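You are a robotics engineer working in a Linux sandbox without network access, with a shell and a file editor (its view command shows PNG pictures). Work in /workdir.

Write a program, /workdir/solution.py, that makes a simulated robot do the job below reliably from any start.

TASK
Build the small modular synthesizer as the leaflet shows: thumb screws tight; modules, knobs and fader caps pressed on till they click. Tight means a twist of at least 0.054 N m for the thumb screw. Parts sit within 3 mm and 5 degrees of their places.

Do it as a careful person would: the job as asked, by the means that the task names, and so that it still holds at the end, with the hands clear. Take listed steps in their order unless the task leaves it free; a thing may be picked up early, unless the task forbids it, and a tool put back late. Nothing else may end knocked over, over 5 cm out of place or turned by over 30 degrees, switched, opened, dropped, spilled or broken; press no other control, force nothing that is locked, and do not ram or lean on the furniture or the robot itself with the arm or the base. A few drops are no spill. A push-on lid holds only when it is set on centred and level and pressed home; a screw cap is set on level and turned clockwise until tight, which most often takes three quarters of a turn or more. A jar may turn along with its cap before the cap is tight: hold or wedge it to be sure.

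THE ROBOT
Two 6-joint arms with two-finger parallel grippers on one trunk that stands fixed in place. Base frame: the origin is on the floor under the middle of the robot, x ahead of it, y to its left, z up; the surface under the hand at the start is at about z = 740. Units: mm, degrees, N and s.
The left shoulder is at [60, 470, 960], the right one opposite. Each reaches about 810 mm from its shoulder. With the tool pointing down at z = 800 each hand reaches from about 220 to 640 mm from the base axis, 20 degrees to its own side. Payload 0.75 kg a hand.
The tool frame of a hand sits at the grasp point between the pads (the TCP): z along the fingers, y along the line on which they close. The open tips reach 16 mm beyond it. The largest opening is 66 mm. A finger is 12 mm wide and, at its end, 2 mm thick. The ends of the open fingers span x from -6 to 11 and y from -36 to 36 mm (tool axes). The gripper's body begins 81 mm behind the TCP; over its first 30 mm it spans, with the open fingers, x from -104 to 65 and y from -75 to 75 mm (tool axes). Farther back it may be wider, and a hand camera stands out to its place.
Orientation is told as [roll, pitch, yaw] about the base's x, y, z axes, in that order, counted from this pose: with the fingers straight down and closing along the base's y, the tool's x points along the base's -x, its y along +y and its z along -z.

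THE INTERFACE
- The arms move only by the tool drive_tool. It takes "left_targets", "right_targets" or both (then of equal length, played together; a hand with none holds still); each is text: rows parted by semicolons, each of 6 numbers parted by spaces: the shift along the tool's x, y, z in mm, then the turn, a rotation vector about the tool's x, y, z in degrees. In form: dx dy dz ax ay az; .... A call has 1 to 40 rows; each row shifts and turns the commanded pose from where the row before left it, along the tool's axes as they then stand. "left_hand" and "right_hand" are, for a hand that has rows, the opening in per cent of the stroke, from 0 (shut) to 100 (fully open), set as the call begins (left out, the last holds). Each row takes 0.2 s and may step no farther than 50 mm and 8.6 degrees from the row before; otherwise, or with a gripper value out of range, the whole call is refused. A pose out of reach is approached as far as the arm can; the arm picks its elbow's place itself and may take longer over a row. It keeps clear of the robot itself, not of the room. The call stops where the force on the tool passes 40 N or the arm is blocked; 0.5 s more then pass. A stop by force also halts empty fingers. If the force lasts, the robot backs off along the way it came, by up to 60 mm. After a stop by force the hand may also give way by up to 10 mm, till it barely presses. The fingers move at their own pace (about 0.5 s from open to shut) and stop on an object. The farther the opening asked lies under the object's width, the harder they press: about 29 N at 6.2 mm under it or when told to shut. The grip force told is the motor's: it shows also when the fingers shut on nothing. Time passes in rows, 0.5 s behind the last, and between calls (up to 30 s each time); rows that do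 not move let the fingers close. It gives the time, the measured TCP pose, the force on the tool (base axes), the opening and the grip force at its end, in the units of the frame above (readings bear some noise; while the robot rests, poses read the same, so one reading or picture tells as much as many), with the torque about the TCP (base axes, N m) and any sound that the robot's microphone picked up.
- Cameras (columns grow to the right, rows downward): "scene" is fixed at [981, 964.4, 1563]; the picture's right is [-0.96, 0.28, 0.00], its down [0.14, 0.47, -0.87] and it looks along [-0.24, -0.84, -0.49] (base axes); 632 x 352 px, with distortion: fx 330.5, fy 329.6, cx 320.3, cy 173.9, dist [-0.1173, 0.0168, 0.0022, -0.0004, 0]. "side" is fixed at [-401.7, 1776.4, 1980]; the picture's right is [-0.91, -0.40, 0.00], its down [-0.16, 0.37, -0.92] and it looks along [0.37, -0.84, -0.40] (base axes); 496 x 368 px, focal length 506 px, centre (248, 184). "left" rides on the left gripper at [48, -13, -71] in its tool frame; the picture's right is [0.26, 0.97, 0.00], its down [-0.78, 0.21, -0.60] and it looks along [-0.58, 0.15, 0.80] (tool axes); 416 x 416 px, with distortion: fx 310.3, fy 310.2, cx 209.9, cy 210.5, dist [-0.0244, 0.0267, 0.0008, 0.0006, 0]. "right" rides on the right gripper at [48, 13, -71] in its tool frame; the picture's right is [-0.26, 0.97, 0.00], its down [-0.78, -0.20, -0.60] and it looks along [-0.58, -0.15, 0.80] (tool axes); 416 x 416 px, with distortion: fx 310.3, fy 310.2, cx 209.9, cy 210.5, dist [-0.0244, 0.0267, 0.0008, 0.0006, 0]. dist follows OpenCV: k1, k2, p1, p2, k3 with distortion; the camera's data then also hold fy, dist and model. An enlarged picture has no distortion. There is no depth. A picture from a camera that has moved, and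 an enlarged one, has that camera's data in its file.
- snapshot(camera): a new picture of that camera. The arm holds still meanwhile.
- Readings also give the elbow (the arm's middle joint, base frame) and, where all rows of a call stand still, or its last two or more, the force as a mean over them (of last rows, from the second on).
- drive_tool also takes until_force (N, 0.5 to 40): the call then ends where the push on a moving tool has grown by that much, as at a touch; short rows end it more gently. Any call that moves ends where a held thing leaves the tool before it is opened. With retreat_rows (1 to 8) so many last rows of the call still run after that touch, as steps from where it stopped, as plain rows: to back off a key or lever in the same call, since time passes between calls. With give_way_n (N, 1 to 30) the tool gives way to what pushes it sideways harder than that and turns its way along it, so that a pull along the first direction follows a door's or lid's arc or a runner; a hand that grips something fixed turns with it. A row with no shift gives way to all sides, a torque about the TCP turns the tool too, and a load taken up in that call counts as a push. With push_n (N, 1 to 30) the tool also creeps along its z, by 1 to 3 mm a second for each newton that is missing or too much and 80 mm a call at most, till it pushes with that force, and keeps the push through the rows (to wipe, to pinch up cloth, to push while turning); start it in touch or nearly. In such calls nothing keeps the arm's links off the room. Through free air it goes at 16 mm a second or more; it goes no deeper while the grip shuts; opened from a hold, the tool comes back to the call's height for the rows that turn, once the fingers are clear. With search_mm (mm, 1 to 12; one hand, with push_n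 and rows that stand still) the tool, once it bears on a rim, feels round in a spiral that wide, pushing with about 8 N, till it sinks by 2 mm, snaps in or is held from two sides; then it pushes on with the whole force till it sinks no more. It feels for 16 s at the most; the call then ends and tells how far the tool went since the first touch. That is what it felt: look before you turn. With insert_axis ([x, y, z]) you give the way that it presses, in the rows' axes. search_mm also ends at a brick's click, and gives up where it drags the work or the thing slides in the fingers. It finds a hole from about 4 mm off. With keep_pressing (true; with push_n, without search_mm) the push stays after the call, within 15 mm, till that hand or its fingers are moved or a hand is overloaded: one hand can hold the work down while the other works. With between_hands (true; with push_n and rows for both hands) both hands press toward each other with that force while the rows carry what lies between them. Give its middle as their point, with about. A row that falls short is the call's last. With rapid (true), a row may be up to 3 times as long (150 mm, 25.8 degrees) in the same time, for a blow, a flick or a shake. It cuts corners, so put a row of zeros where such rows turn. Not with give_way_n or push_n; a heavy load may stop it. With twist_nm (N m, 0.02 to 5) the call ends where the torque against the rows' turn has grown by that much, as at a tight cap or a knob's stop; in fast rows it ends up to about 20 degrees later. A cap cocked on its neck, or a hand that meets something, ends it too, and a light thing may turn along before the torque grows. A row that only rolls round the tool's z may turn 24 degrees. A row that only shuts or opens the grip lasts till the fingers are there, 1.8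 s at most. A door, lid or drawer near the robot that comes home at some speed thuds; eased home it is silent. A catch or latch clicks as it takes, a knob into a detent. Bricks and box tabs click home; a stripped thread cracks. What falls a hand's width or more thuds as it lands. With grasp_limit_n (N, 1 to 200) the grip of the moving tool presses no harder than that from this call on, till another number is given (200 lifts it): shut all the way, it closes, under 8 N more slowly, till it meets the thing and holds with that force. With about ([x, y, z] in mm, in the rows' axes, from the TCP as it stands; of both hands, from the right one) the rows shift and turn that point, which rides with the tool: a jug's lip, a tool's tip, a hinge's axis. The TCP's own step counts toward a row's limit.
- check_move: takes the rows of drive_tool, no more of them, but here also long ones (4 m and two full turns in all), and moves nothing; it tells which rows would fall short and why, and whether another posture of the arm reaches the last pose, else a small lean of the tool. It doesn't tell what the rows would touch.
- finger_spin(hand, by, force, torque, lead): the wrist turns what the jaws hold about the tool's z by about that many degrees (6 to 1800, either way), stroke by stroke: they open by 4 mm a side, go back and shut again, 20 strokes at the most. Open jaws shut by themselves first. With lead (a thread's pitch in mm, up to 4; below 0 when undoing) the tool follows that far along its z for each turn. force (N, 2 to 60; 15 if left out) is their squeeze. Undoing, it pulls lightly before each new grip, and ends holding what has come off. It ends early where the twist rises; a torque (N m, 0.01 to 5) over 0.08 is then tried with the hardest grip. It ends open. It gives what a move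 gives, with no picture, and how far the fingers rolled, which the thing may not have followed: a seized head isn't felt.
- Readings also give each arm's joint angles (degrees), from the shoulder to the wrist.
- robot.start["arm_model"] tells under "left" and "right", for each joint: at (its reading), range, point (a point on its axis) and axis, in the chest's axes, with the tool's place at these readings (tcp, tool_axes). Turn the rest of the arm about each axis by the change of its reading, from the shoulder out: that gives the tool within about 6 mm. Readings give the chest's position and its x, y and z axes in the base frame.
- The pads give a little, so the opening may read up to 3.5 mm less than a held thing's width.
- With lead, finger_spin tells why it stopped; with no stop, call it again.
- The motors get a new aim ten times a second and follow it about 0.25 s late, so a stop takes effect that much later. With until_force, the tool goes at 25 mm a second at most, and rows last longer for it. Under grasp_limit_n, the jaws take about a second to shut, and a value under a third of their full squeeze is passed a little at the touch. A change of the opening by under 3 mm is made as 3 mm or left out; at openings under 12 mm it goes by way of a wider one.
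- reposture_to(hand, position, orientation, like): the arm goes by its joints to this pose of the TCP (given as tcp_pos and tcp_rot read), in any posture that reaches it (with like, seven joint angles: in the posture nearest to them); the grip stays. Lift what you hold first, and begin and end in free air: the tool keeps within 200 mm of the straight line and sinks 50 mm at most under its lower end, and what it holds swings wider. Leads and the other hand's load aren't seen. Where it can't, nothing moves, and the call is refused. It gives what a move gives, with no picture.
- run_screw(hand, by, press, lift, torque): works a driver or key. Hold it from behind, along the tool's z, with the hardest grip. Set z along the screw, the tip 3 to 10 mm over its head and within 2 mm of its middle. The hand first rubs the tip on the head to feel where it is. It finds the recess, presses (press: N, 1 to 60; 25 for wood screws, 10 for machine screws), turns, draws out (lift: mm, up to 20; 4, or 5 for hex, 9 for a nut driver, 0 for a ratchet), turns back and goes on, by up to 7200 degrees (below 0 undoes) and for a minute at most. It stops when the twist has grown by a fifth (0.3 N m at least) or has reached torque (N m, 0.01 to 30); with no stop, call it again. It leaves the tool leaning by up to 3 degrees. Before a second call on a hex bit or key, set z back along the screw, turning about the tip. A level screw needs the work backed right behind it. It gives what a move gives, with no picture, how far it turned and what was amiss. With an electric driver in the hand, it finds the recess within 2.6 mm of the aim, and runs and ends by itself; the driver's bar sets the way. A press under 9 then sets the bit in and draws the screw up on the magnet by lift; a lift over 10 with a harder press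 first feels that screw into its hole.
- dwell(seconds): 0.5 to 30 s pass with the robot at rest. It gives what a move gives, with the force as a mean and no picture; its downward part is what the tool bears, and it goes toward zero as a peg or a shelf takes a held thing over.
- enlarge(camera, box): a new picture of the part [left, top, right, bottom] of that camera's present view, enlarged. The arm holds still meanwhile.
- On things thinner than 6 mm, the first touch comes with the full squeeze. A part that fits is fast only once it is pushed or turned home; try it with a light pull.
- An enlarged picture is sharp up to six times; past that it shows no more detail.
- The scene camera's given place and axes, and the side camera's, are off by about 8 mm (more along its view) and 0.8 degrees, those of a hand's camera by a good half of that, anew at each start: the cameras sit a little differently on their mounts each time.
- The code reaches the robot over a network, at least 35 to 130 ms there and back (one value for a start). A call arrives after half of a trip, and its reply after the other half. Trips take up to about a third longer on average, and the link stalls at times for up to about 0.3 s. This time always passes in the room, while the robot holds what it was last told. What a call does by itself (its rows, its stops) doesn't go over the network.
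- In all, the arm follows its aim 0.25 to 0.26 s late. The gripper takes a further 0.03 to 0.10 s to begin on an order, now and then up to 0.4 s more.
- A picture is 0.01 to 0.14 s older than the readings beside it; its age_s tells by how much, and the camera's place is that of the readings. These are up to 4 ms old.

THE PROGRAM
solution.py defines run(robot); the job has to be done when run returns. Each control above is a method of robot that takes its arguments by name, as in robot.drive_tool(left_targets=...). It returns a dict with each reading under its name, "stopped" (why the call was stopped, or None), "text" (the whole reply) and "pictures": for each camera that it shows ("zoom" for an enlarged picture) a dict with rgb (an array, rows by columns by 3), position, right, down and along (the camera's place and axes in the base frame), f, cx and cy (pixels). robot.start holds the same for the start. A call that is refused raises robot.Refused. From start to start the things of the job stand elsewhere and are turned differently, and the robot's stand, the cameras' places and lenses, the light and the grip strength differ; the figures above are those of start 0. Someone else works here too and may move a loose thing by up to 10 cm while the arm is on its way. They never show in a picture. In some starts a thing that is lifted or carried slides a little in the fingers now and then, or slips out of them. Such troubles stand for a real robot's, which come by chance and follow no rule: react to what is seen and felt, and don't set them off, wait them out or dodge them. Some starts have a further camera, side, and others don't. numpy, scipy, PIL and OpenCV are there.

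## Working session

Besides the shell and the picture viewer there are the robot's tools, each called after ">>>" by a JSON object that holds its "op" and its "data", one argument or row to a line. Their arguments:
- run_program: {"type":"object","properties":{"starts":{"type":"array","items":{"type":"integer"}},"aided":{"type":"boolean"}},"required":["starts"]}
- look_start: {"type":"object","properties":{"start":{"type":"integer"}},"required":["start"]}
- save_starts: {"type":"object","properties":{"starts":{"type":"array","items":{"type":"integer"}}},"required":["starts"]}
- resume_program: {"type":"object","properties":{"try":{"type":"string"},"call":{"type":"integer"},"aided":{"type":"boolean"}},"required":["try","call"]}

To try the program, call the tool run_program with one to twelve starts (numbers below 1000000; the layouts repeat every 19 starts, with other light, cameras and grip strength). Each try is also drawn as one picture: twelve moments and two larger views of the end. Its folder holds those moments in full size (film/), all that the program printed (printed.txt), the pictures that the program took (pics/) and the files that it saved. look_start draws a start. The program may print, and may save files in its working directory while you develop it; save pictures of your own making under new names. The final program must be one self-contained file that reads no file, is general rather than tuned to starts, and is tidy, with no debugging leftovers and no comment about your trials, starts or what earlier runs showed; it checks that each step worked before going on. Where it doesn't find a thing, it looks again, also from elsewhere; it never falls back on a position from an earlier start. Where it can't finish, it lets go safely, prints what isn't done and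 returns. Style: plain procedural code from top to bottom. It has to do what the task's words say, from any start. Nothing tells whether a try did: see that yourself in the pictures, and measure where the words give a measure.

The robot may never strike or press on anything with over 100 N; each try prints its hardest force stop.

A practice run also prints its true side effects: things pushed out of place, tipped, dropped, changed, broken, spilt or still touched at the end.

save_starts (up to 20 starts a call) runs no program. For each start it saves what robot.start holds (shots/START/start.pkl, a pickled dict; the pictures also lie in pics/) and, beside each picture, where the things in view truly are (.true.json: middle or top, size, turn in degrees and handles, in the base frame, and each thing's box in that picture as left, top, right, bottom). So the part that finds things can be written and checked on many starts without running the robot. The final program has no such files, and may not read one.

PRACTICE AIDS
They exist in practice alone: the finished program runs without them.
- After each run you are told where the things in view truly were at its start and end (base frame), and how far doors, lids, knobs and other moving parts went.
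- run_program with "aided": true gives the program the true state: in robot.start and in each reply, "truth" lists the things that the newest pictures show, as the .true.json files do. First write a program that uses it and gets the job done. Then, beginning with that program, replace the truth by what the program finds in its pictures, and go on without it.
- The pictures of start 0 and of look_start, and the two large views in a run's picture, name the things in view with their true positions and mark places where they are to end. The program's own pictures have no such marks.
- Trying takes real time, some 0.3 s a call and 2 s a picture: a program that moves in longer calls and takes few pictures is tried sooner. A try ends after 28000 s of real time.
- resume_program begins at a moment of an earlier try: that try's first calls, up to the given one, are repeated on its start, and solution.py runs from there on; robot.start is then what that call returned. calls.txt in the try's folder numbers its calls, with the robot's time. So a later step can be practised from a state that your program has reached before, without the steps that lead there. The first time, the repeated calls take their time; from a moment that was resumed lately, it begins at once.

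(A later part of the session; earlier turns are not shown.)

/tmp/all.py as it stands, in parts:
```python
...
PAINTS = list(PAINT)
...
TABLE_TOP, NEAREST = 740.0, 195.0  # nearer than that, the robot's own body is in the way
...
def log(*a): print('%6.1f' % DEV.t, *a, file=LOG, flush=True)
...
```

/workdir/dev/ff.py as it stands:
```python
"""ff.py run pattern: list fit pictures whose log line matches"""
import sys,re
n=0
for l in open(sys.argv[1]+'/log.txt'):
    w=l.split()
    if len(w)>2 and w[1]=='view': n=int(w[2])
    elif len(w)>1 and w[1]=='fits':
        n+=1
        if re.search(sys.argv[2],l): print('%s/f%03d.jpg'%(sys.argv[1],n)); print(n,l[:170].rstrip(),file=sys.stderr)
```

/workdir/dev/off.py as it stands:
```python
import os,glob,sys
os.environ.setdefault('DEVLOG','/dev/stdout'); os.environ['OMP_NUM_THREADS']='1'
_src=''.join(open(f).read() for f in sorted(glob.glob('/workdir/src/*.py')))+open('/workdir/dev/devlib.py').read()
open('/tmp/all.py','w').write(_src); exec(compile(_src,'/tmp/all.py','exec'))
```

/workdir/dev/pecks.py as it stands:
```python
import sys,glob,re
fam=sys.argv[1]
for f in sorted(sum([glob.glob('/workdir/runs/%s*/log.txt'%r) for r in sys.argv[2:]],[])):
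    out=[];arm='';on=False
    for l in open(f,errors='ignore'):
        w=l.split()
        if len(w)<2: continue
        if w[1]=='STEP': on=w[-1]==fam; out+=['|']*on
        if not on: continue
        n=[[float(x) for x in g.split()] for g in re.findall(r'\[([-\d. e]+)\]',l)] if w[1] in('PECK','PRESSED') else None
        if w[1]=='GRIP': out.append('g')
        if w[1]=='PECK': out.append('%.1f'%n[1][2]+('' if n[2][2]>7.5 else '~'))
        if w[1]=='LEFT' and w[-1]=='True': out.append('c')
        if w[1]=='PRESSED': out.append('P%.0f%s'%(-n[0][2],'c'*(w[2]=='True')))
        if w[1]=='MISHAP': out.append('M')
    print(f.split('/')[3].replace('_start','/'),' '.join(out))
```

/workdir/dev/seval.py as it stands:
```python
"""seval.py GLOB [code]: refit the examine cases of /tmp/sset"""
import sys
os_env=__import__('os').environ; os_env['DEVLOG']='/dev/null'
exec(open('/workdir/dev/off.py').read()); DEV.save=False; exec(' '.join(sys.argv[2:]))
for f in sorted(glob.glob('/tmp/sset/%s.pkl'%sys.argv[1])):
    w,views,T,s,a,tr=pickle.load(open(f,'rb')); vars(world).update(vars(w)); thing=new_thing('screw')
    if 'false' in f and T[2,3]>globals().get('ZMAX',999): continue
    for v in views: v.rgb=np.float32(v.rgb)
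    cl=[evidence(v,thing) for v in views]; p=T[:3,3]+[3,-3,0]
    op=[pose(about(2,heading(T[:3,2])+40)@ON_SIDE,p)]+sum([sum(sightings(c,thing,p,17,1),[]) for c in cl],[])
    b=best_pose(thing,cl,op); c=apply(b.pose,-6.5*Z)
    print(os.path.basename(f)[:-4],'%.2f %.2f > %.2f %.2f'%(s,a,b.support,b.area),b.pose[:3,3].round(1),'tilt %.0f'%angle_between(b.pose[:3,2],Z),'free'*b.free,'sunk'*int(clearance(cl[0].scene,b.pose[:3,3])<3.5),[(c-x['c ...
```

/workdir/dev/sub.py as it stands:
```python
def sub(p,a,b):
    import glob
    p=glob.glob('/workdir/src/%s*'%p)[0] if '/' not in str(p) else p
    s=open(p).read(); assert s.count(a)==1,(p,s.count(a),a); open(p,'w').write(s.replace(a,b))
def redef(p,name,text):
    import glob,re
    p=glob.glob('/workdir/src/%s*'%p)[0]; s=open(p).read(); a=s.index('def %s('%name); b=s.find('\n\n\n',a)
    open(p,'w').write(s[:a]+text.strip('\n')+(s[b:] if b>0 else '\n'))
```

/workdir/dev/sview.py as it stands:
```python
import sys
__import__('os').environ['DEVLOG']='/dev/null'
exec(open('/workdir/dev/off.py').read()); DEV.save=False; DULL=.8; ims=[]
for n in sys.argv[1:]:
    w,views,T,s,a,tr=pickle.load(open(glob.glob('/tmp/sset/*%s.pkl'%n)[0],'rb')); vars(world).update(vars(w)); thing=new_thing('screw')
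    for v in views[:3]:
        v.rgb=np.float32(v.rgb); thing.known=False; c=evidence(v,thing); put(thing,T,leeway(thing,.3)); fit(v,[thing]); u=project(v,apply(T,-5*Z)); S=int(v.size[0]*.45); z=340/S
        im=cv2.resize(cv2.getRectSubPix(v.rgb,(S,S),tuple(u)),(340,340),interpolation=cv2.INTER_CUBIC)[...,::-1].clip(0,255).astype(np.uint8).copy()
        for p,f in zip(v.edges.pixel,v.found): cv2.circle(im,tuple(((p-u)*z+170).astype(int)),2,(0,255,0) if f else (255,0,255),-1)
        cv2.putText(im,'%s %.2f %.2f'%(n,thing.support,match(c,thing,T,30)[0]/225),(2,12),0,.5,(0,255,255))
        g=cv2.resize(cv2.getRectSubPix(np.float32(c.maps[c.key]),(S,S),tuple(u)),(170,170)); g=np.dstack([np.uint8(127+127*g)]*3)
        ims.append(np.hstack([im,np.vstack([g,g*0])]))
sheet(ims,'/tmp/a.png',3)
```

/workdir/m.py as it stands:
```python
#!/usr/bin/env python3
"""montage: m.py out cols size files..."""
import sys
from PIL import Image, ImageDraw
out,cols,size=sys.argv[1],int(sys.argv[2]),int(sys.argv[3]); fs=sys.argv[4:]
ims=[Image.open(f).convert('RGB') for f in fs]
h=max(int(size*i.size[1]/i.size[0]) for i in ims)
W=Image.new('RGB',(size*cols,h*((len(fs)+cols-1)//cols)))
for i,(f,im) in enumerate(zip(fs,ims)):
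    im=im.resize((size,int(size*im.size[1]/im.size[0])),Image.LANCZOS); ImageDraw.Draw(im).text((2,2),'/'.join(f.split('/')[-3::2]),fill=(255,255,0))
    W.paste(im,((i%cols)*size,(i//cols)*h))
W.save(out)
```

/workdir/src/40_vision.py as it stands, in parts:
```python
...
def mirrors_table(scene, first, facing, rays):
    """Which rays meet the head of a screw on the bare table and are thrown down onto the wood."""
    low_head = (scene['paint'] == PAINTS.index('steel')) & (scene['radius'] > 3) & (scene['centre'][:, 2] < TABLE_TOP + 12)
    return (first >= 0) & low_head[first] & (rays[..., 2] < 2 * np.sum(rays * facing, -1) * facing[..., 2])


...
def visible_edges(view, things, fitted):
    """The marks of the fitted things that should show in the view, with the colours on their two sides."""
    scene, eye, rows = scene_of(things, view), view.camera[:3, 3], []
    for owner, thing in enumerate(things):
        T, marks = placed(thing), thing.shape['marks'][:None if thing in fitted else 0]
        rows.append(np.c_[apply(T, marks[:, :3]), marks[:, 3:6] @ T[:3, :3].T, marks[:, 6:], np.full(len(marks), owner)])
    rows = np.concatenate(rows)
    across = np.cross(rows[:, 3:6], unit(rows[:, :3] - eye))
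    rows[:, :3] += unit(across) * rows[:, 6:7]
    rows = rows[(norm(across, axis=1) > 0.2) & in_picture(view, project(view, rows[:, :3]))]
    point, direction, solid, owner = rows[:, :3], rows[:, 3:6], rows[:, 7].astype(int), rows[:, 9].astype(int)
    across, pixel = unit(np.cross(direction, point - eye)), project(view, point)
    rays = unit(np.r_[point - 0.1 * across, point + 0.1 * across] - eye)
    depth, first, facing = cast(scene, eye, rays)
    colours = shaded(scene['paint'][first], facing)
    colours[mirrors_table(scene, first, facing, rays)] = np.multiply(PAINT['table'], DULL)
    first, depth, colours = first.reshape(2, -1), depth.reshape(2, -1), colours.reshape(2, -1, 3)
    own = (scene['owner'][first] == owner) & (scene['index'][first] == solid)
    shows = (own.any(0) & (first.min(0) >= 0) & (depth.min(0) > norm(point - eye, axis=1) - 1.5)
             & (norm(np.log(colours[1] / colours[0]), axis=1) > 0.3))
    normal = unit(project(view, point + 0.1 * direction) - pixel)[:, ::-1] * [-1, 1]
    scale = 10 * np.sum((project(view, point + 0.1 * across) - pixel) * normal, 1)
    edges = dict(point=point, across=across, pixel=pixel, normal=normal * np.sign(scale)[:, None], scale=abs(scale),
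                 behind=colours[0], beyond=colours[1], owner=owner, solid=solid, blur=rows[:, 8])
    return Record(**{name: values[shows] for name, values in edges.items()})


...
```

View /tmp/a.png

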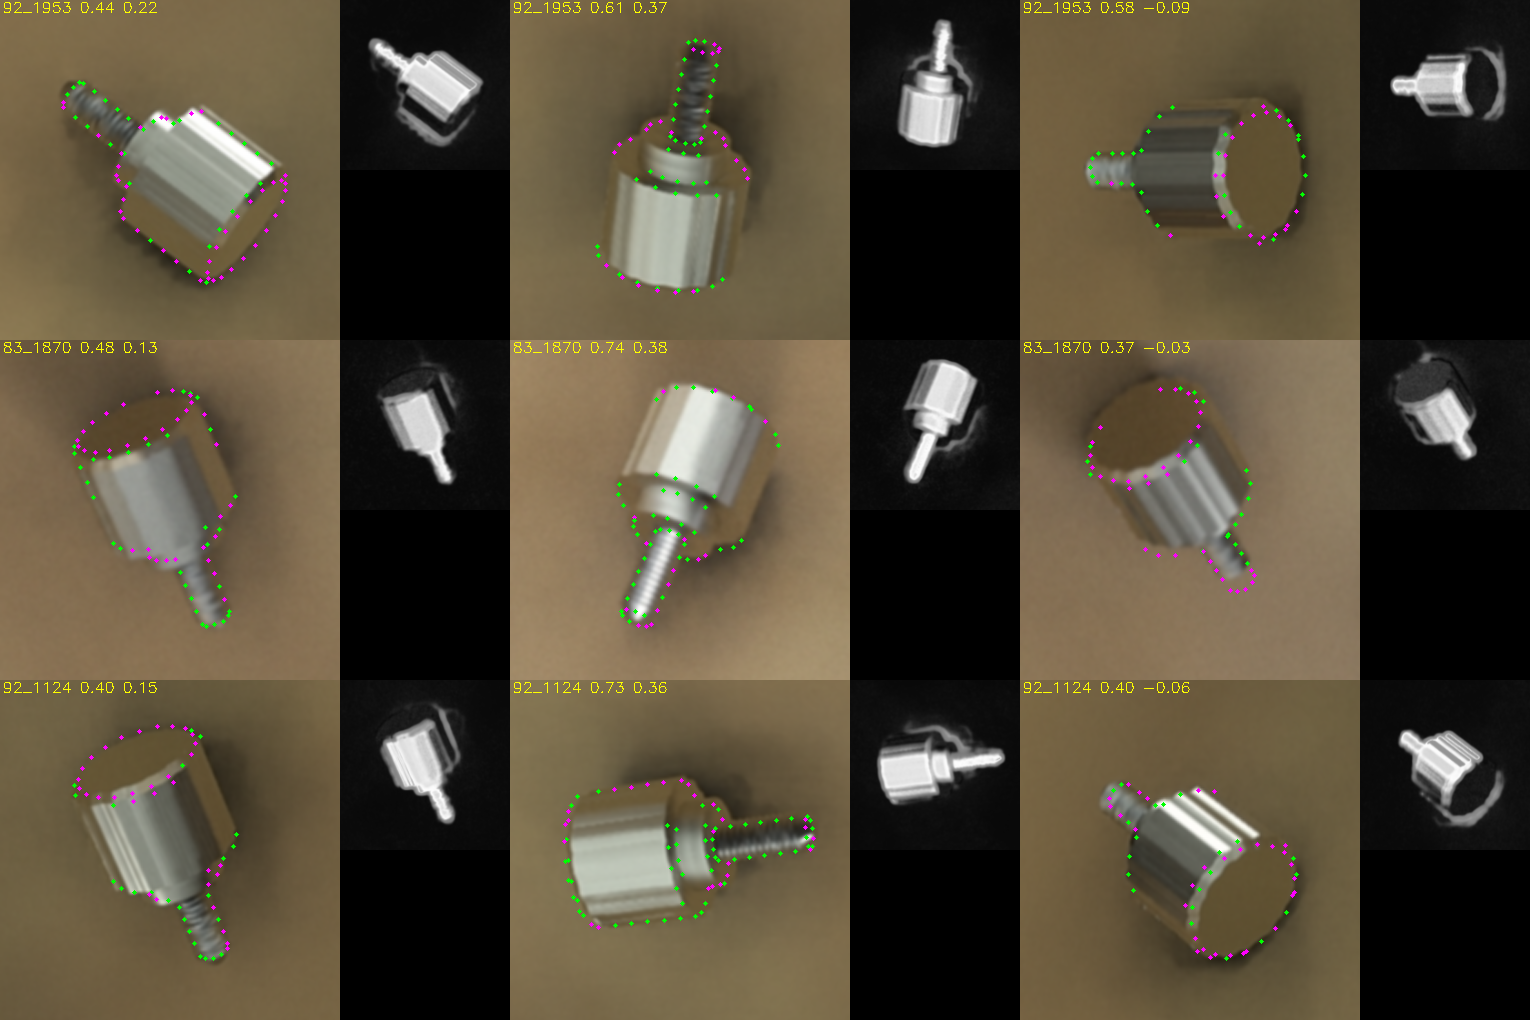

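```bash
cd /workdir && cat > /tmp/e.py <<'E'
exec(open('dev/sub.py').read())
sub('40','''    low_head = (scene['paint'] == PAINTS.index('steel')) & (scene['radius'] > 3) & (scene['centre'][:, 2] < TABLE_TOP + 12)
''','''    shiny = np.isin(scene['paint'], [PAINTS.index('steel'), PAINTS.index('rail')])
    low_head = shiny & (scene['radius'] > 3) & (scene['centre'][:, 2] < TABLE_TOP + 12)
''')
E
python3 /tmp/e.py; sed -i 's/,\[(c-x.*in tr\]//' dev/seval.py
(python3 dev/seval.py 'table*' DULL=0.8 > /tmp/o1 & python3 dev/seval.py 'table*' DULL=0.9 > /tmp/o2; wait); paste /tmp/o1 <(cut -d'>' -f2 /tmp/o2) | sed 's/  */ /g'
```

```text
table_78_0759 0.50 0.19 > 0.69 0.35 [513.8 -85.5 745.6] tilt 91 	 0.90 0.34 [513.7 -85.8 745.9] tilt 90 
table_83_1870 0.42 0.05 > 0.57 0.25 [ 535.5 -420.1 746.7] tilt 93 	 0.80 0.25 [ 535.6 -420. 747. ] tilt 92 
table_83_1885 0.48 0.04 > 0.66 0.26 [ 535.5 -421.2 744.8] tilt 90 	 0.82 0.26 [ 535.5 -421. 745.2] tilt 90 
table_83_2189 0.49 0.03 > 0.70 0.27 [ 534.6 -420.3 745. ] tilt 90 	 0.77 0.27 [ 535.3 -420.2 745. ] tilt 91 
table_84_0819 0.83 0.27 > 0.84 0.40 [ 570.2 -404. 745. ] tilt 178 	 0.80 0.45 [ 570.6 -403.6 745.1] tilt 178 
table_84_1395 0.58 0.14 > 0.75 0.31 [ 429.8 -420.2 745.9] tilt 93 	 0.78 0.27 [ 429.7 -421.4 746.6] tilt 91 
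table_92_1124 0.52 0.09 > 0.67 0.30 [ 282. -136.6 746.2] tilt 90 	 0.77 0.32 [ 282.1 -135.9 746.5] tilt 91 
table_92_1177 0.46 0.09 > 0.66 0.30 [ 280.8 -135.5 745.5] tilt 90 	 0.76 0.31 [ 281.1 -134.4 745.9] tilt 91 
table_92_1228 0.51 0.08 > 0.60 0.29 [ 280.6 -135. 745.5] tilt 90 	 0.75 0.31 [ 280.8 -134. 746.1] tilt 90 
table_92_1937 0.49 0.08 > 0.59 0.24 [ 286. -152.6 747.3] tilt 89 	 0.76 0.29 [ 286. -151.4 747.8] tilt 87 
table_92_1953 0.48 0.08 > 0.65 0.24 [ 285.8 -152. 746.5] tilt 91 	 0.78 0.29 [ 285.8 -150.7 747.2] tilt 89 
table_92_2207 0.54 0.07 > 0.61 0.21 [ 285.9 -152.9 747.1] tilt 89 	 0.75 0.28 [ 285.7 -151.6 747.7] tilt 87 
table_93_1763 0.59 0.11 > 0.73 0.29 [507.5 -89.7 745.3] tilt 90 	 0.74 0.28 [507.3 -89.4 745. ] tilt 92 
```

```bash
cd /workdir && sed -i "s/np.multiply(PAINT\['table'\], DULL)/PAINT['table']/" src/40*
(python3 dev/seval.py 'table*' > /tmp/o1;  timeout 400 python3 dev/seval.py 'false_[89]*' ZMAX=753 > /tmp/o3) & timeout 500 python3 dev/seval.py 'false_[3-7]*' ZMAX=753 > /tmp/o2; wait; awk '{printf "%s/%s ",$5,$6}' /tmp/o1; echo; cat /tmp/o2 /tmp/o3 | wc -l; cat /tmp/o2 /tmp/o3 | awk '$5>0.45 && $6>0.05' | sed 's/  */ /g'
```

```text
0.89/0.34 0.70/0.25 0.61/0.26 0.73/0.27 0.80/0.45 0.78/0.30 0.77/0.32 0.75/0.32 0.73/0.31 0.74/0.29 0.76/0.29 0.75/0.28 0.71/0.28 
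44
false_43_2462 0.48 0.02 > 0.59 0.07 [526.7 291.1 754.4] tilt 88 sunk
false_85_1348 0.54 0.05 > 0.73 0.28 [ 402.4 -435. 746.4] tilt 90 
false_85_1359 0.59 0.07 > 0.76 0.28 [ 402.6 -435. 746.3] tilt 89 free 
false_85_1642 0.53 0.05 > 0.88 0.31 [ 402.6 -435.4 745.6] tilt 91 
false_85_2458 0.50 -0.00 > 0.71 0.26 [ 416.4 -419.2 746.5] tilt 91 free 
false_85_2482 0.54 0.07 > 0.51 0.26 [ 416.7 -419. 746.7] tilt 89 
false_85_2758 0.57 0.04 > 0.75 0.29 [ 415.9 -419.5 746. ] tilt 91 
```

```bash
cd /workdir; grep -a -h DRAG runs/0{28,31}_*/log.txt | grep -v screw | cut -c1-120; for s in 76 78 81 87 88 89 94; do echo == $s; dev/lg 031_start$s 'MISHAP' 70 | awk '!/held thing|couldn/' ; done; dev/seg 031_start92 1096 1099 ' \. [lr] |rel ' 200;  dev/seg 031_start83 612 718 ' \. [lr] |rel |view|in tool' 130
```

```text
 433.3 DRAG cheek [495.9 -40.9 748.2] yaw -54.9 tilt 89.4 [ 0.71 -0.71  0.  ] [-0.37 -1.51 -1.61] [9.9 6.7 7.9]
 480.8 DRAG cheek [497.  -41.5 748.1] yaw 135.4 tilt 90.3 [ 0.71 -0.71  0.  ] [-0.6  -1.31 -1.42] [ 1.5   1.23 14.2 ]
 525.1 DRAG cheek [496.9 -42.1 748.1] yaw 108.3 tilt 90.4 [ 0.71 -0.71  0.  ] [-0.33  0.03 -1.77] [ 9.56  7.34 13.72]
 567.5 DRAG cheek [496.6 -42.2 748. ] yaw 107.2 tilt 90.4 [ 0.71 -0.71  0.  ] [-1.54 -1.19 -1.43] [ 5.5  2.7 12.6]
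 609.6 DRAG cheek [497.3 -40.6 748.1] yaw 118.4 tilt 90.3 [ 0.5  -0.87  0.  ] [-0.93 -1.63 -1.77] [-6.19 -5.23 11.79]
 653.4 DRAG cheek [496.9 -42.  748.1] yaw 111.6 tilt 90.4 [ 0.71 -0.71  0.  ] [-1.33 -1.83 -1.47] [-4.64 -3.58 12.55]
 695.1 DRAG cheek [496.8 -40.7 748. ] yaw 113.4 tilt 90.4 [ 0.71 -0.71  0.  ] [-1.16 -2.85 -1.63] [-13.3 -10.7  11.1]
== 76
 171.4 MISHAP the board is not found
 931.8 MISHAP the white module isn't fast
1374.7 MISHAP the grasp of the screw failed
1980.7 MISHAP the grasp of the screw failed
2013.9 MISHAP the grasp of the screw failed
== 78
 734.0 MISHAP a place is out of reach
1573.8 MISHAP the grasp of the screw failed
== 81
1008.6 MISHAP the screw is not between the fingers
== 87
1966.3 MISHAP the grasp of the red knob failed
== 88
1932.5 MISHAP the grasp of the white knob failed
== 89
 561.7 MISHAP the grasp of the yellow module failed
== 94
1096.3 PECK screw [0. 0. 0.] [ 0.36 -1.14 0.24 0.73 -0.96 0.14] [-3. -4. 10.]
1096.3 REFIT screw True 0.95 [ -5.35 -0.16 -0.95 -0.35 -59.86 -0.38]
1096.3 view 197 watch 1_finger:0.09 -1_finger:0.00 1_finger:0.55 board:0.60 white_knob:0.62 screw:0.30
1096.3 screw [ 413.6 -271.4 770.3] yaw 135.8 tilt 55.6 in tool [-2.33 -0.51 0.59] [ 0.83 0.04 -0.56]
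1098.4 MISHAP the screw doesn't go into the rack
 622.2 PECK blue module [0. 0. 0.] [-2.82 4.31 3.21 -0.91 -0.27 0.2 ] [ 1. 3. 12.]
 627.2 REFIT blue module False 0.7 [0. 0. 0. 0. 0. 0.]
 627.2 LEFT blue module [-0.59 0.69 -0.45 0.06 -0.55 -0.43] False
 642.0 PRESSED False left [ 2.29 3.61 -7.13] [ 1.01 -2.49 34.15]
 658.7 PRESSED False left [ 0.13 3.56 -7.01] [-0.64 0.27 36.86]
 661.4 MISHAP the blue module isn't fast
 666.4 STEP 3 blue module
 671.5 fits blue module s0.91 a0.72 [297. 126. 792.] tilt 12 hz 98 hx -88 | s0.36 a0.52 [298. 124. 780.] tilt 16 hz -16 hx -92
 671.5 plan blue module [297.5 125.8 791.6] yaw -87.8 tilt 12.0 cost 0.1 checks 2 l [297. 126. 792.] lean 12/1 op 13 > l [298. 127
 684.7 GRIP blue module 11.4 10.4 [ 0.05 1.12 -1.46]
 701.2 PECK blue module [0. 0. 0.] [ 0.67 0.74 -0.35 0.4 0.31 -0.17] [ 3. -3. 8.]
 706.4 LEFT blue module [-0.5 0.35 0.86 -0.32 -0.07 -0.64] False
 715.2 PRESSED True left [-0.39 0.44 -0.72] [-6.02 9.63 19.56]
 718.0 CHECKPOINT s4 call 516
 718.0 STEP 4 yellow module
 718.0 plan yellow module [595.6 363.6 765.9] yaw 155.7 tilt 27.6 cost 3.4 checks 4 l [596. 364. 766.] lean 13/-11 op 13 > l [298.
```

```bash
cd /workdir && dev/seg 031_start83 608 627.3 'zzz' 150 | grep -v ' \. r ' | tail -22;  python3 dev/pecks.py module 031 | cut -c1-600 | tail -14
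```

```text
 617.0 . l 2 [350.6 124.5 814.8] lag [-0.06 0.34 0.17 0.02 -0.05 0.23] F [-5. 5. 1.] w 11.4 23.8
 617.0 rel [ 0.3 0.25 13.67 -0.93 0.17 0.15]
 618.0 . l 2 [351.1 123.7 814.6] lag [-0.04 0.21 0.7 0.02 -0.72 -0.38] F [-0. 0. 2.] w 11.4 23.9
 618.0 rel [ 0.61 0.82 13.29 -0.81 -0.02 -0.46]
 619.0 . l 2 [351. 123.6 811.1] lag [-0.03 0.21 0.21 0.15 0.1 0.31] F [ 1. -2. 2.] w 11.4 24.5
 619.0 rel [ 1.62 0.82 9.41 -0.4 -0.47 0.46]
 620.1 . l 2 [351. 123.9 809.8] lag [-0.05 0.45 0.16 0.16 0.2 0.17] F [-2. 2. 4.] w 11.4 24.3
 620.1 rel [ 1.01 0.82 8.24 -0.49 -0.37 0.18]
 621.2 . l 2 [353. 126.2 807.6] lag [-0.38 0.63 0.13 -0.01 -0.22 -0.16] F [-0. 2. 6.] w 11.4 23.6
 621.2 rel [-1.35 2.81 6.06 -0.57 -0.19 0.08]
 622.2 . l 2 [354.6 127.8 804.4] lag [-0.51 0.73 0.12 -0.5 -0.36 0.01] F [ 1. 3. 12.] w 11.4 24.0
 622.2 rel [-2.82 4.31 3.21 -0.91 -0.27 0.2 ]
 622.2 PECK blue module [0. 0. 0.] [-2.82 4.31 3.21 -0.91 -0.27 0.2 ] [ 1. 3. 12.]
 622.2 view 151 watch 1_finger:0.57 -1_finger:0.21 1_finger:0.53 case:0.77 blue_module:0.81 board:1.00
 622.2 blue module [301.3 126.2 790.6] yaw -88.5 tilt 4.7 in tool [ -1.86 -52.67 15.7 ] [ 0.09 -0.01 -1. ]
 623.5 . l 2 [354.4 127.8 804.4] lag [-0.01 -0.12 0.2 0.05 -0.27 0.09] F [1. 1. 5.] w 11.4 23.9
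 625.5 . l 2 [354.3 127.4 804.4] lag [-0.03 -0.14 0.2 0.23 -0.14 -0.22] F [-1. 1. -0.] w 23.4 0.0
 627.2 . l 5 [352.3 128.1 846.2] lag [ 0.18 -1.65 -0.63 -0.08 0.21 -0.09] F [ 1. 1. -5.] w 23.4 0.1
 627.2 REFIT blue module False 0.7 [0. 0. 0. 0. 0. 0.]
 627.2 view 152 watch 1_finger:0.57 -1_finger:0.21 1_finger:0.53 case:0.85 blue_module:0.15 board:0.95 blue_knob:0.88 cap:1.00 cap:0.56 screw:0.67 scr
 627.2 blue module [298.1 127. 785.9] yaw -90.4 tilt 0.5 in tool [ -2.15 -51.3 63.36] [ 0.03 -0.05 -1. ]
 627.2 LEFT blue module [-0.59 0.69 -0.45 0.06 -0.55 -0.43] False
031/76 | g -0.6 P-1c | g -0.7 P-1c | g 0.2 P-1c | g 0.1 P-1c | g 12.7 6.9 P6 P6 M | g -0.4 P0c
031/78 | g 0.0 P-0c | g 1.0 P0c | g -0.9 P0c | g -0.1 P0c | g 0.1 P1c
031/81 | g -0.6 P0c | g 1.4 P0c | g 0.3 P-0c | g -0.6 P-0c | g 6.8 P-0c
031/83 | g 8.2 P0c | g 3.2 P7 P7 M | g -0.3 P1c | g -0.0 P1c | g 2.6 P1c | g -0.1 P0c
031/84 | g 0.5 P-0c | g 0.5 P0c | g 3.8 P-0c | g 0.5 P0c | g 1.4 P-0c
031/85 | g 12.7 0.2 P0c | g -0.5 P0c | g 0.1 P0c | g 13.0 7.3 P6 P7 M | g -2.0 P-0c | g -0.8 P0c
031/87 | g 7.6 P0c | g 1.1 P0c | g 0.1 P0c | g -0.2 P1c | g 0.4 P1c
031/88 | g 16.7 16.0 1.9 P-1c | g -0.1 P-0c | g -0.6 P-0c | g -0.3 P-0c | g -0.7 P-0c
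031/89 | g 7.7 P0c | g 0.9 P0c | g M | g -2.2 P0c | g 0.1 P1c | g -0.5 P1c
031/92 | g -1.0 P-0c | g 0.1 P0c | g -0.4 P0c | g M | g -1.6 P0c | g -1.2 P0c
031/93 | g -0.3 P-1c | g 0.1 P-0c | g -0.2 P-1c | g -0.1 P-1c | g -0.7 P1c
031/94 | g 0.1 P0c | g -0.7 P0c | g 0.6 P0c | g 0.0 P0c | g 0.6 P0c
```

```bash
cd /workdir && dev/seg 031_start85 5245 5272 'zzz' 130 | tail -24; dev/seg 031_start76 100 172 ' \. [lr] ' 140 | grep -v 'view' | head -12; cat src/55* src/75*
```

```text
5252.4 . r 22 [299.9 24.5 817.7] lag [-0.43 -0.53 0.08 0.16 -0.56 -0.45] F [ -6. -13. 0.] w 26.9 0.0
5252.4 view 1584 watch 1_finger:0.50 -1_finger:0.74 1_finger:0.19 case:0.88 board:0.70
5252.4 case [376.7 159.4 739.7] yaw -95.1 tilt 0.1 in tool [ 52.01 -143.47 84.5 ] [ 0.17 0.03 -0.98]
5253.6 . r 2 [306.8 25.7 813.7] lag [ 0.1 -0.67 1.08 -0.1 -0.63 0.55] F [1. 2. 3.] w 26.9 0.0
5254.9 . r 3 [303.5 22.6 796. ] lag [ 0.09 -0.53 -0.57 0.12 0.47 -0.29] F [2. 4. 3.] w 26.9 0.1
5256.1 . r 3 [303.4 21.8 786.2] lag [ 0.08 -0.01 0.19 -0.08 -0.67 0.1 ] F [ -6. -11. 8.] w 26.6 0.1
5257.3 . r 2 [303.7 23.8 786.2] lag [-0.03 -0.22 0.59 0.09 -0.58 -0.01] F [-3. -5. 7.] w 15.0 31.2
5258.9 . l 5 [391.1 300.3 785.2] lag [ 0.18 0.67 -1.8 0.52 -1.33 -1.22] F [-22. 10. 14.] w 15.0 31.0
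5258.9 drag [array([14.88, -4.89, 2.08]), array([23.32, -7.35, 0.17])] [-8.7 -5.1 9.5]
5260.6 . l 5 [421. 295.9 785. ] lag [-0.25 0.17 -1.35 0.07 -1.52 -2.14] F [-12. 8. 5.] w 15.4 31.2
5260.6 drag [array([ 2.12, -5.19, 2.39]), array([ 20.49, -10.96, 0.31])] [-18.9 -13.7 18.5]
5262.2 . l 5 [438.9 289.7 785. ] lag [-0.48 0. -1.37 -0.13 -0.85 -1.88] F [-14. 10. 3.] w 15.4 31.0
5262.2 drag [array([ 1.28, -3.88, 2.5 ]), array([ 8.29, -7.49, 0.17])] [-10.6 -2.9 6.4]
5264.0 . l 5 [453.9 283.9 785. ] lag [-0.56 0.03 -1.67 0.09 -0.37 -1.98] F [-14. 8. 2.] w 15.2 30.9
5264.0 drag [array([ 3.31, -3.01, 2.68]), array([ 8.22, -6.4 , 0.22])] [-12.2 -3.5 6.9]
5265.8 . l 5 [470.4 277.5 785.2] lag [-0.42 -0.17 -1.45 0.2 -0.68 -2.2 ] F [-14. 10. 1.] w 15.2 30.8
5265.8 drag [array([ 3.89, -1.63, 2.58]), array([ 7.56, -5.18, 0.08])] [-10. -1.9 6.6]
5267.5 . l 5 [470.6 277.5 785.2] lag [-0.21 -0.35 -1.2 -0.01 -0.97 -2.17] F [-11. 6. 2.] w 15.2 31.0
5267.5 drag [array([ 3.68, -1.64, 2.57]), array([ 7.12, -5.27, 0.18])] [-16.6 -12. 7.4]
5268.4 . l 1 [470.5 277.5 784.9] lag [ 0.01 -0.05 0.03 0.02 -0.02 -0.3 ] F [ 2. -1. 4.] w 15.2 31.3
5269.2 . l 2 [470.8 280.6 785.4] lag [-0.3 0.01 0.01 -0.16 -0.32 -0.51] F [1. 0. 5.] w 22.6 0.1 stopped in row 1 (left hand): the 
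5269.2 MISHAP stopped in row 1 (left hand): the force on the tool passed its limit at 40 N (the readings are from after the stop);
5270.1 . l 1 [470.9 280. 785.3] lag [ 0.08 -0.01 -0. -0.02 0.1 -0. ] F [ 4. -1. 1.] w 22.1 0.1
5271.3 . l 2 [471.9 282.9 785.3] lag [-0.2 -0.01 0.01 -0.3 0.01 0.19] F [-1. 2. 1.] w 30.9 0.0
 114.0 fingers right 322232234499999929994444 [ 42.63 13.26 -63.22]
 133.9 fits board s0.48 a0.83 [ 384. -249. 740.] tilt 0 hz -49 hx 1
 160.8 fits board s0.13 a-0.23 [ 753. -327. 740.] tilt 0 hz -86 hx -90
 171.4 MISHAP the board is not found
# ---------------------------------------------------------------- free postures and paths

SAFE_HEIGHT = TABLE_TOP + 130
ROBOT_BODY = shape([box('black', (-250, 162), (-630, 630), (780, 845), None)] + [rod('black', 60, 470 * s, 105, (833, 1010), None) for s in SIGNS])
HAND_BODY = shape([box('finger', (-27, 27), (-75, 75), (-130, -81), None), box('finger', (-104, 66), (-28, 28), (-135, -70), None),
                   box('finger', (-35, 35), (-35, 35), (-235, -130), None)])


def skin(solids, spacing):
    """Points on the faces of blocks, each given by its corners."""
    points = []
    for corners in solids:
        grid = corners.reshape(2, 2, 2, 3)
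        counts = [int(norm(np.diff(grid, axis=k), axis=-1).max() / spacing) + 2 for k in range(3)]
        a, b, c = (np.linspace((1, 0), (0, 1), count) for count in counts)
        outer = np.pad(np.zeros(np.subtract(counts, 2), bool), 1, constant_values=True)
        points.append(np.einsum('ai,bj,ck,ijkx->abcx', a, b, c, grid)[outer])
    return np.concatenate(points)


FINGER_SKIN = np.r_[skin(SHAPES['1 finger']['corners'][:2], 20),
                    skin([wedge('finger', ((-9, 12.2), (2.1, 11), -4), ((-1.8, 8.2), (0.1, 2.2), 16.3))['corners']], 7.5)]
HAND_SKIN = np.r_[skin([box('finger', *sides)['corners'] for sides in (
    ((-27, 27), (-75, 75), (-130, -81)), ((-104, -27), (-23, 23), (-135, -81)), ((40, 66), (-2, 28), (-100, -66)))], 19),
    skin([box('finger', (-35, 35), (-35, 35), (-235, -150))['corners']], 45)]


def hand_points(arm, opening):
    finger = FINGER_SKIN + opening / 2 * Y
    return np.r_[finger, finger * [1, -1, 1], HAND_SKIN * [1, -arm.out, 1]]


def obstacles(arm, but=()):
    """All that the arm could run into, the robot and its other hand too."""
    robot = [(ROBOT_BODY, pose()), (HAND_BODY, placed(other_arm(arm).tool))]
    return scenery([(thing.shape, placed(thing)) for thing in known_things([arm.tool, *but])] + robot)


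def other_arm(arm):
    return world.left if arm is world.right else world.right


def room(arm, scene, T, opening):
    """The hand's least clearance at each pose, less a margin that grows from the fingertips backward."""
    points = hand_points(arm, opening)
    return np.min(clearance(scene, apply(T, points)) - np.clip(0.06 * (16 - points[:, 2]), 0, 6), -1)


def strain(q, limit=1.0):
    """How awkward postures are: 0 in the middle of the joints' ranges, infinite beyond what is usable."""
    usable = np.array([[-110, -60, 24, -125, 13, -168], [110, 67, 165, 125, 116, 168]])
    easy = np.array([[-90, -30, 55, -60, 28, -140], [90, 55, 150, 60, 98, 140]])
    beyond = np.maximum(np.maximum((easy[0] - q) / (easy[0] - usable[0]), (q - easy[1]) / (usable[1] - easy[1])), 0)
    return np.where(np.all(beyond <= limit, -1), np.sum(beyond ** 2, -1), np.inf)


def way_is_clear(arm, scene, corners, opening):
    """Whether the hand and its load keep off everything, more so the farther they are from the path's ends."""
    path = tool_at(arm, np.array(spaced(corners, 20)))
    gaps = room(arm, scene, path, opening)
    if arm.holds:
        gaps = np.minimum(gaps, clearance(scene, apply(path @ arm.holds.pose, skin(arm.holds.shape['corners'], 15))).min(1))
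    from_ends = cdist(path[:, :3, 3], tool_at(arm, np.array([corners[0], corners[-1]]))[:, :3, 3]).min(1)
    return np.all(gaps > np.minimum(0.2 * from_ends - 2, 18))


def raised(arm, q, height):
    """The posture with the tool lifted to a height, and drawn toward the shoulder if need be."""
    T = tool_at(arm, q)
    inward = unit((arm.shoulder - T)[:3, 3] * [1, 1, 0])
    options = angles_for(arm, shifted(T, max(height - T[2, 3], 0) * Z + np.arange(0, 120, 10)[:, None] * inward))
    return next((option for option in options if option[2] > 20), q - [0, 12, 0, 0, 0, 0])


def travel(arm, T, opening=None):
    """Brings the tool near T, over the top of whatever is in between. An empty hand takes an opening on the way."""
    opening = None if arm.holds else opening
    start, goal, scene = arm.links.angles, angles_for(arm, T), obstacles(arm)
    if np.isnan(goal[2]):
        raise Mishap('a place is out of reach')
    corners = [start, goal]
    for height in SAFE_HEIGHT + np.array([-30, 10, 60, 120]):
        if way_is_clear(arm, scene, corners, max(arm.width, opening or 0)):
            break
        corners = [start, raised(arm, start, height), raised(arm, goal, height), goal]
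    corners = [b for a, b in zip(corners, corners[1:]) if norm(b - a) > 0.01] or [goal]
    return follow(arm, corners, opening)


def glide(arm, T, opening=None, stride=12):
    """Moves the tool to about T in a straight line, as far as it reaches."""
    start = placed(arm.tool)
    step = step_between(start, T)
    shares = np.linspace(0, 1, int(norm(step) / 40) + 2)[1:]
    corners = angles_for(arm, np.array([nudged(start, share * step) for share in shares]))
    return follow(arm, [q for q in corners if q[2] > 15] or [arm.links.angles], opening, stride)


def park(arm):
    T = pose(POINTING_DOWN, (330, 450 * arm.out, TABLE_TOP + 230))
    if norm(miss_of(arm, T)) > 25:
        travel(arm, T, STROKE)


def aim_camera(arm, point, distance, direction=Z):
    """Moves the camera to see a point from about that direction, in the part of the picture above the fingers."""
    choices = np.array(list(itertools.product(range(0, 360, 30), (1, 14, 27, 40, 53, 66), range(0, 360, 20), (0, 50, 120))))
    R = about(2, choices[:, 0]) @ about(1, choices[:, 1]) @ about(2, choices[:, 2])
    tools = pose(R @ about(0, 170), point + (distance + choices[:, 3:]) * R[:, :, 2]) @ inv(arm.camera.pose)
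    q, scene = angles_for(arm, tools), obstacles(arm)
    cost = (strain(q) + (angle_between(R[:, :, 2], direction) / 22) ** 2 + choices[:, 3] / 80
            + np.nan_to_num(norm(q - arm.links.angles, axis=1)) / 130)
    for k in np.argsort(cost)[:np.isfinite(cost).sum()]:
        if room(arm, scene, tools[k], STROKE) > 20:
            travel(arm, tools[k], STROKE)
            return


def picture(arm, point=None, size=0):
    """A view from the arm's camera; with a point, enlarged so that it shows size mm around it."""
    if point is not None:
        whole = view_of(arm, arm.lens)
        half = np.clip(whole.focal[0] * size / 2 / norm(point - whole.camera[:3, 3]), whole.size[0] / 12, whole.size.min() / 2)
        middle = np.clip(project(whole, point), half, whole.size - half)
        frame = [int(value) for value in np.r_[middle - half, middle + half]]
        return view_of(arm, world.robot.enlarge(camera=arm.name, box=frame)['pictures']['zoom'])
    return view_of(arm, world.robot.snapshot(camera=arm.name)['pictures'][arm.name])


# ---------------------------------------------------------------- where the case is best worked on

def module_seat(colour):
    return pose(at=(MODULES[colour][1], 0, RAIL_TOP + PANEL))


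def case_way(goal):
    """The poses through which the case slides to a goal."""
    start = placed(world.case)
    step = step_between(start, goal)
    return np.array([nudged(start, share * step) for share in np.linspace(0, 1, int(norm(step * [1, 1, 1, 2, 2, 2]) / 25) + 2)[1:]])


def in_the_way(goal):
    """The things that the case would brush against on its way to a goal, or come to stand too near to."""
    inverses, found = inv(np.r_[[placed(world.case)], case_way(goal)]), []
    for thing in known_things([world.case, world.table, world.left.tool, world.right.tool]):
        points = apply(inverses @ placed(thing), skin(thing.shape['corners'][:1], 8 if thing.family != 'leaflet' else 20))
        gaps = np.max(abs(points[..., :2]) - (149, 70), -1).min(1)
        if gaps.min() < min(gaps[0] - 1, 8) or gaps[-1] < min(gaps[0] - 1, 8 if thing.family in FURNISHINGS else 20):
            found.append(thing)
    return found


def margin_of(poses):
    """How much table is left in front of the case, for a small part to fall on."""
    return apply(poses, SHAPES['case']['corners'][0])[..., 0].min(-1) - world.edge


def work_pose(for_modules):
    """A pose of the case in which the arms easily reach the seats of the modules or else those of the small parts,
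    with nothing in the way there. The arm on whose side these lie is preferred."""
    here = placed(world.case)
    places = np.array(list(itertools.product(np.arange(world.edge + 71, 520, 14), range(-200, 221, 15), range(-130, -49, 8))))
    poses = pose(about(2, places[:, 2]), places * [1, 1, 0] + TABLE_TOP * Z)
    poses = np.r_[[here], poses[margin_of(poses) > 0]]
    costs = np.hypot(norm((poses - here)[:, :3, 3], axis=1), 5 * angle_between(poses[:, :3, 0], here[:3, 0])) / 250
    costs[1:] += 1
    costs += np.clip(1 - margin_of(poses) / 50, 0, 1) * (0.5 if for_modules else 2)
    for colour, (_, _, shafts) in MODULES.items():
        seats = poses[:, None] @ module_seat(colour)
        if for_modules:
            costs += np.minimum(reach_costs(seats @ grasps_of('module').poses, 12)[0].min(1), 30)
        else:
            left, right = reach_costs(seats @ pose(POINTING_DOWN, [(0, y, 25) for y in (SCREW_Y, *shafts)]), 0)
            costs += np.minimum(np.minimum(left + 0.7, right), 30).sum(1)
    best = next(k for k in np.argsort(costs) if k == 0 or not in_the_way(poses[k]))
    log('work pose', costs[best], costs.min(), poses[best][:3, 3], heading(poses[best][:3, 0]))  # dev
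    return poses[best]
```

```bash
cd /workdir && for r in runs/031_*; do grep -a -E 'plan|GRIP|MISHAP' $r/log.txt | sed 's/  */ /g' | awk -v r=${r: -2} '/plan/{p=$0} /GRIP/{g=$0} /MISHAP.*(grasp of|slipped)/{sub(/ > .*/,"",p); sub(/yaw.*cost/,"cost",p); sub(/checks.*lean/,"lean",p); print r,p,"|",g}'; done; python3 - <<'E'
import re,glob,numpy as np
Z={}
for f in glob.glob('/workdir/runs/031_*/log.txt'):
    for l in open(f,errors='ignore'):
        m=re.search(r'GRIP (.*?) ([\d.]+) ([\d.]+) \[(.*)\]',l)
        if m: Z.setdefault(m[1].split()[-1],[]).append(float(m[4].split()[2]))
for k,z in Z.items(): print(k,len(z),np.sort(z)[:16].round(1))
E
```

```text
76 1353.7 plan screw [ 413.4 -292.6 755.9] cost 10.6 lean 10/-1 op 4 | 1374.7 GRIP screw 0.0 14 [-3.92 -5.28 -7.9 ]
76 1959.8 plan screw [ 418.1 -288. 755.7] cost 13.7 lean 32/0 op 13 | 1980.7 GRIP screw 0.0 14 [ -5.82 -3.23 -11.77]
76 1995.5 plan screw [ 420. -283.9 755.9] cost 12.3 lean 17/15 op 13 | 2013.9 GRIP screw 0.0 14 [-9.52 -2.27 -7.82]
78 1561.2 plan screw [ 465.9 -354.6 756. ] cost 14.3 lean 15/15 op 4 | 1573.8 GRIP screw 0.0 14 [-2.18 -0.88 -7.09]
84  328.6 plan cheek [ 541. -318.5 768.9] cost 2.3 lean 9/-8 op 13 |  339.0 GRIP cheek 15.1 16 [-0.01 0.01 0.75]
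84 1869.8 plan screw [ 333.9 -216.2 756.3] cost 8.0 lean 0/-0 op 4 | 1884.5 GRIP screw 0.0 14 [-0.26 -3.49 -7.34]
85 1318.1 plan screw [ 414.8 -420. 751.5] cost 6.5 lean 50/1 op 13 | 1330.9 GRIP screw 11.7 14 [-0.82 0.07 -0.44]
85 1608.7 plan screw [ 448.4 -129.5 755.9] cost 11.8 lean 13/13 op 4 | 1628.3 GRIP screw 0.0 14 [-4.77 -3.67 -8.98]
87 1950.5 plan red knob [ 260.2 -186.6 757.2] cost 4.0 lean 20/1 op 7 | 1966.3 GRIP red knob 0.0 18 [ 0.99 2.33 -16.36]
88 1921.3 plan white knob [ 654.7 -435.1 749.2] cost 6.3 lean 14/0 op 13 | 1932.5 GRIP white knob 0.0 18 [ 0.48 -5.39 -0.44]
89  553.2 plan yellow module [625.8 339.6 762.9] cost 2.1 lean 16/16 op 13 |  561.7 GRIP yellow module 0.0 10.4 [0.66 0.47 1.43]
92  583.2 plan green module [312.6 262.5 775.7] cost 0.4 lean 10/0 op 13 |  593.2 GRIP green module 11.1 10.4 [-0.6 0.09 0.17]
93 1500.5 plan screw [ 381.7 -383.1 755.9] cost 10.8 lean 15/-15 op 7 | 1515.2 GRIP screw 10.1 14 [-1.03 0.46 -3.78]
93 1660.4 plan screw [ 379.4 -403.4 756.1] cost 10.7 lean 2/-0 op 13 | 1673.0 GRIP screw 0.0 14 [-4.26 1.9 -7.68]
cheek 42 [-2.  -1.5 -1.3 -0.9 -0.7 -0.7 -0.6 -0.6 -0.5 -0.5 -0.4 -0.3 -0.2 -0.
  0.   0.1]
module 65 [-2.3 -1.8 -1.7 -1.5 -1.4 -1.3 -1.1 -1.1 -1.1 -0.9 -0.7 -0.7 -0.6 -0.4
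 -0.4 -0.3]
screw 133 [-11.8  -9.   -7.9  -7.8  -7.7  -7.3  -7.1  -4.9  -3.8  -3.5  -1.2  -1.
  -1.   -1.   -1.   -0.9]
knob 74 [-16.4  -9.1  -1.8  -1.7  -1.4  -1.2  -1.1  -1.   -0.9  -0.9  -0.8  -0.6
  -0.6  -0.6  -0.5  -0.4]
cap 34 [-1.5 -1.3 -0.8 -0.5 -0.5 -0.4 -0.4 -0.4 -0.3 -0.2 -0.2 -0.2 -0.1 -0.
  0.1  0.1]
```

```bash
cd /workdir && python3 m.py /tmp/a.png 3 500 $(python3 dev/ff.py runs/031_start88 'white knob' | head -6) $(python3 dev/ff.py runs/031_start89 'yellow module' | head -2) $(python3 dev/ff.py runs/031_start76 'fits board' | head -1)
```

```text
64  195.0 fits white knob s0.38 a0.26 [ 395. -186.  753.] tilt 10 hz 43 hx -0 | s0.63 a-0.05 [ 392. -186.  758.] tilt 94 hz 64 hx -116
67  201.1 fits white knob s0.43 a0.05 [ 394. -258.  755.] tilt 15 hz 81 hx 0 | s0.47 a-0.25 [ 393. -258.  757.] tilt 89 hz 42 hx 19
112  316.8 fits white knob s0.36 a0.82 [ 680. -215.  748.] tilt 91 hz 36 hx -125
115  322.9 fits white knob s0.59 a0.85 [ 656. -375.  748.] tilt 88 hz -17 hx -16
117  326.6 fits white knob s0.48 a0.79 [ 657. -374.  747.] tilt 95 hz 169 hx -12 | s0.55 a0.66 [ 657. -380.  749.] tilt 76 hz -5 hx -12
120  334.2 fits white knob s0.47 a-0.31 [ 390. -266.  758.] tilt 86 hz 49 hx 48
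123  341.4 fits white knob s0.21 a-0.22 [ 394. -204.  758.] tilt 89 hz 53 hx 42
127  351.7 fits white knob s0.69 a0.88 [ 655. -439.  748.] tilt 97 hz -179 hx 4 | s0.40 a0.99 [ 655. -441.  747.] tilt 176 hz 5 hx -180
129  355.6 fits white knob s0.62 a1.01 [ 655. -436.  748.] tilt 86 hz 1 hx 1 | s0.35 a0.83 [ 655. -447.  749.] tilt 172 hz -65 hx -180
131  361.3 fits white knob s0.52 a0.84 [ 655. -435.  748.] tilt 86 hz 2 hx 2 | s0.27 a0.88 [ 661. -446.  748.] tilt 176 hz -77 hx -178
335 1943.1 fits white knob s0.66 a0.97 [ 656. -435.  750.] tilt 85 hz -0 hx -2 | s0.40 a1.08 [ 657. -436.  750.] tilt 171 hz 106 hx 179
337 1947.5 fits white knob s0.37 a0.91 [ 658. -432.  748.] tilt 91 hz -69 hx 100 | s0.35 a0.71 [ 658. -448.  749.] tilt 169 hz 178 hx -180
341 1956.6 fits white knob s0.57 a0.92 [ 654. -223.  748.] tilt 88 hz 0 hx 2 | s0.40 a1.03 [ 654. -222.  748.] tilt 177 hz -146 hx -180
343 1960.4 fits white knob s0.31 a0.99 [ 664. -222.  749.] tilt 92 hz 26 hx -159 | s0.25 a0.99 [ 661. -220.  748.] tilt 178 hz -35 hx -179
346 1967.4 fits white knob s0.38 a1.11 [ 793. -443.  750.] tilt 172 hz -109 hx -177 | s0.33 a1.08 [ 796. -443.  749.] tilt 94 hz 10 hx -171
350 1977.3 fits white knob s0.40 a0.88 [ 685. -219.  749.] tilt 90 hz -15 hx 168
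355 1990.5 fits white knob s0.62 a0.93 [ 656. -441.  749.] tilt 83 hz 1 hx 0 | s0.61 a0.87 [ 657. -441.  746.] tilt 101 hz -180 hx -3
357 1994.8 fits white knob s0.30 a0.81 [ 658. -447.  746.] tilt 175 hz -105 hx -177 | s0.33 a0.73 [ 664. -447.  748.] tilt 94 hz 114 hx -66
361 2006.0 fits white knob s0.85 a0.52 [ 240. -135.  749.] tilt 92 hz 86 hx -92 | s0.75 a0.35 [ 240. -134.  746.] tilt 174 hz -87 hx 178
363 2010.0 fits white knob s0.80 a0.58 [ 240. -135.  748.] tilt 93 hz 87 hx -86 | s0.78 a0.27 [ 239. -135.  747.] tilt 176 hz 152 hx -179
18   61.4 fits yellow module s0.88 a0.75 [625. 339. 765.] tilt 7 hz 123 hx -142 | s0.40 a0.63 [627. 339. 761.] tilt 25 hz -140 hx -138
144  572.3 fits yellow module s0.85 a0.81 [623. 343. 762.] tilt 8 hz 126 hx -141 | s0.36 a0.64 [623. 342. 764.] tilt 26 hz -143 hx -141
36  133.9 fits board s0.48 a0.83 [ 384. -249.  740.] tilt 0 hz -49 hx 1
47  160.8 fits board s0.13 a-0.23 [ 753. -327.  740.] tilt 0 hz -86 hx -90
86  312.7 fits board s0.54 a0.80 [ 384. -249.  740.] tilt 0 hz -32 hx 0
198  815.0 fits board s0.84 a1.03 [ 383. -249.  740.] tilt 0 hz 165 hx 0
```

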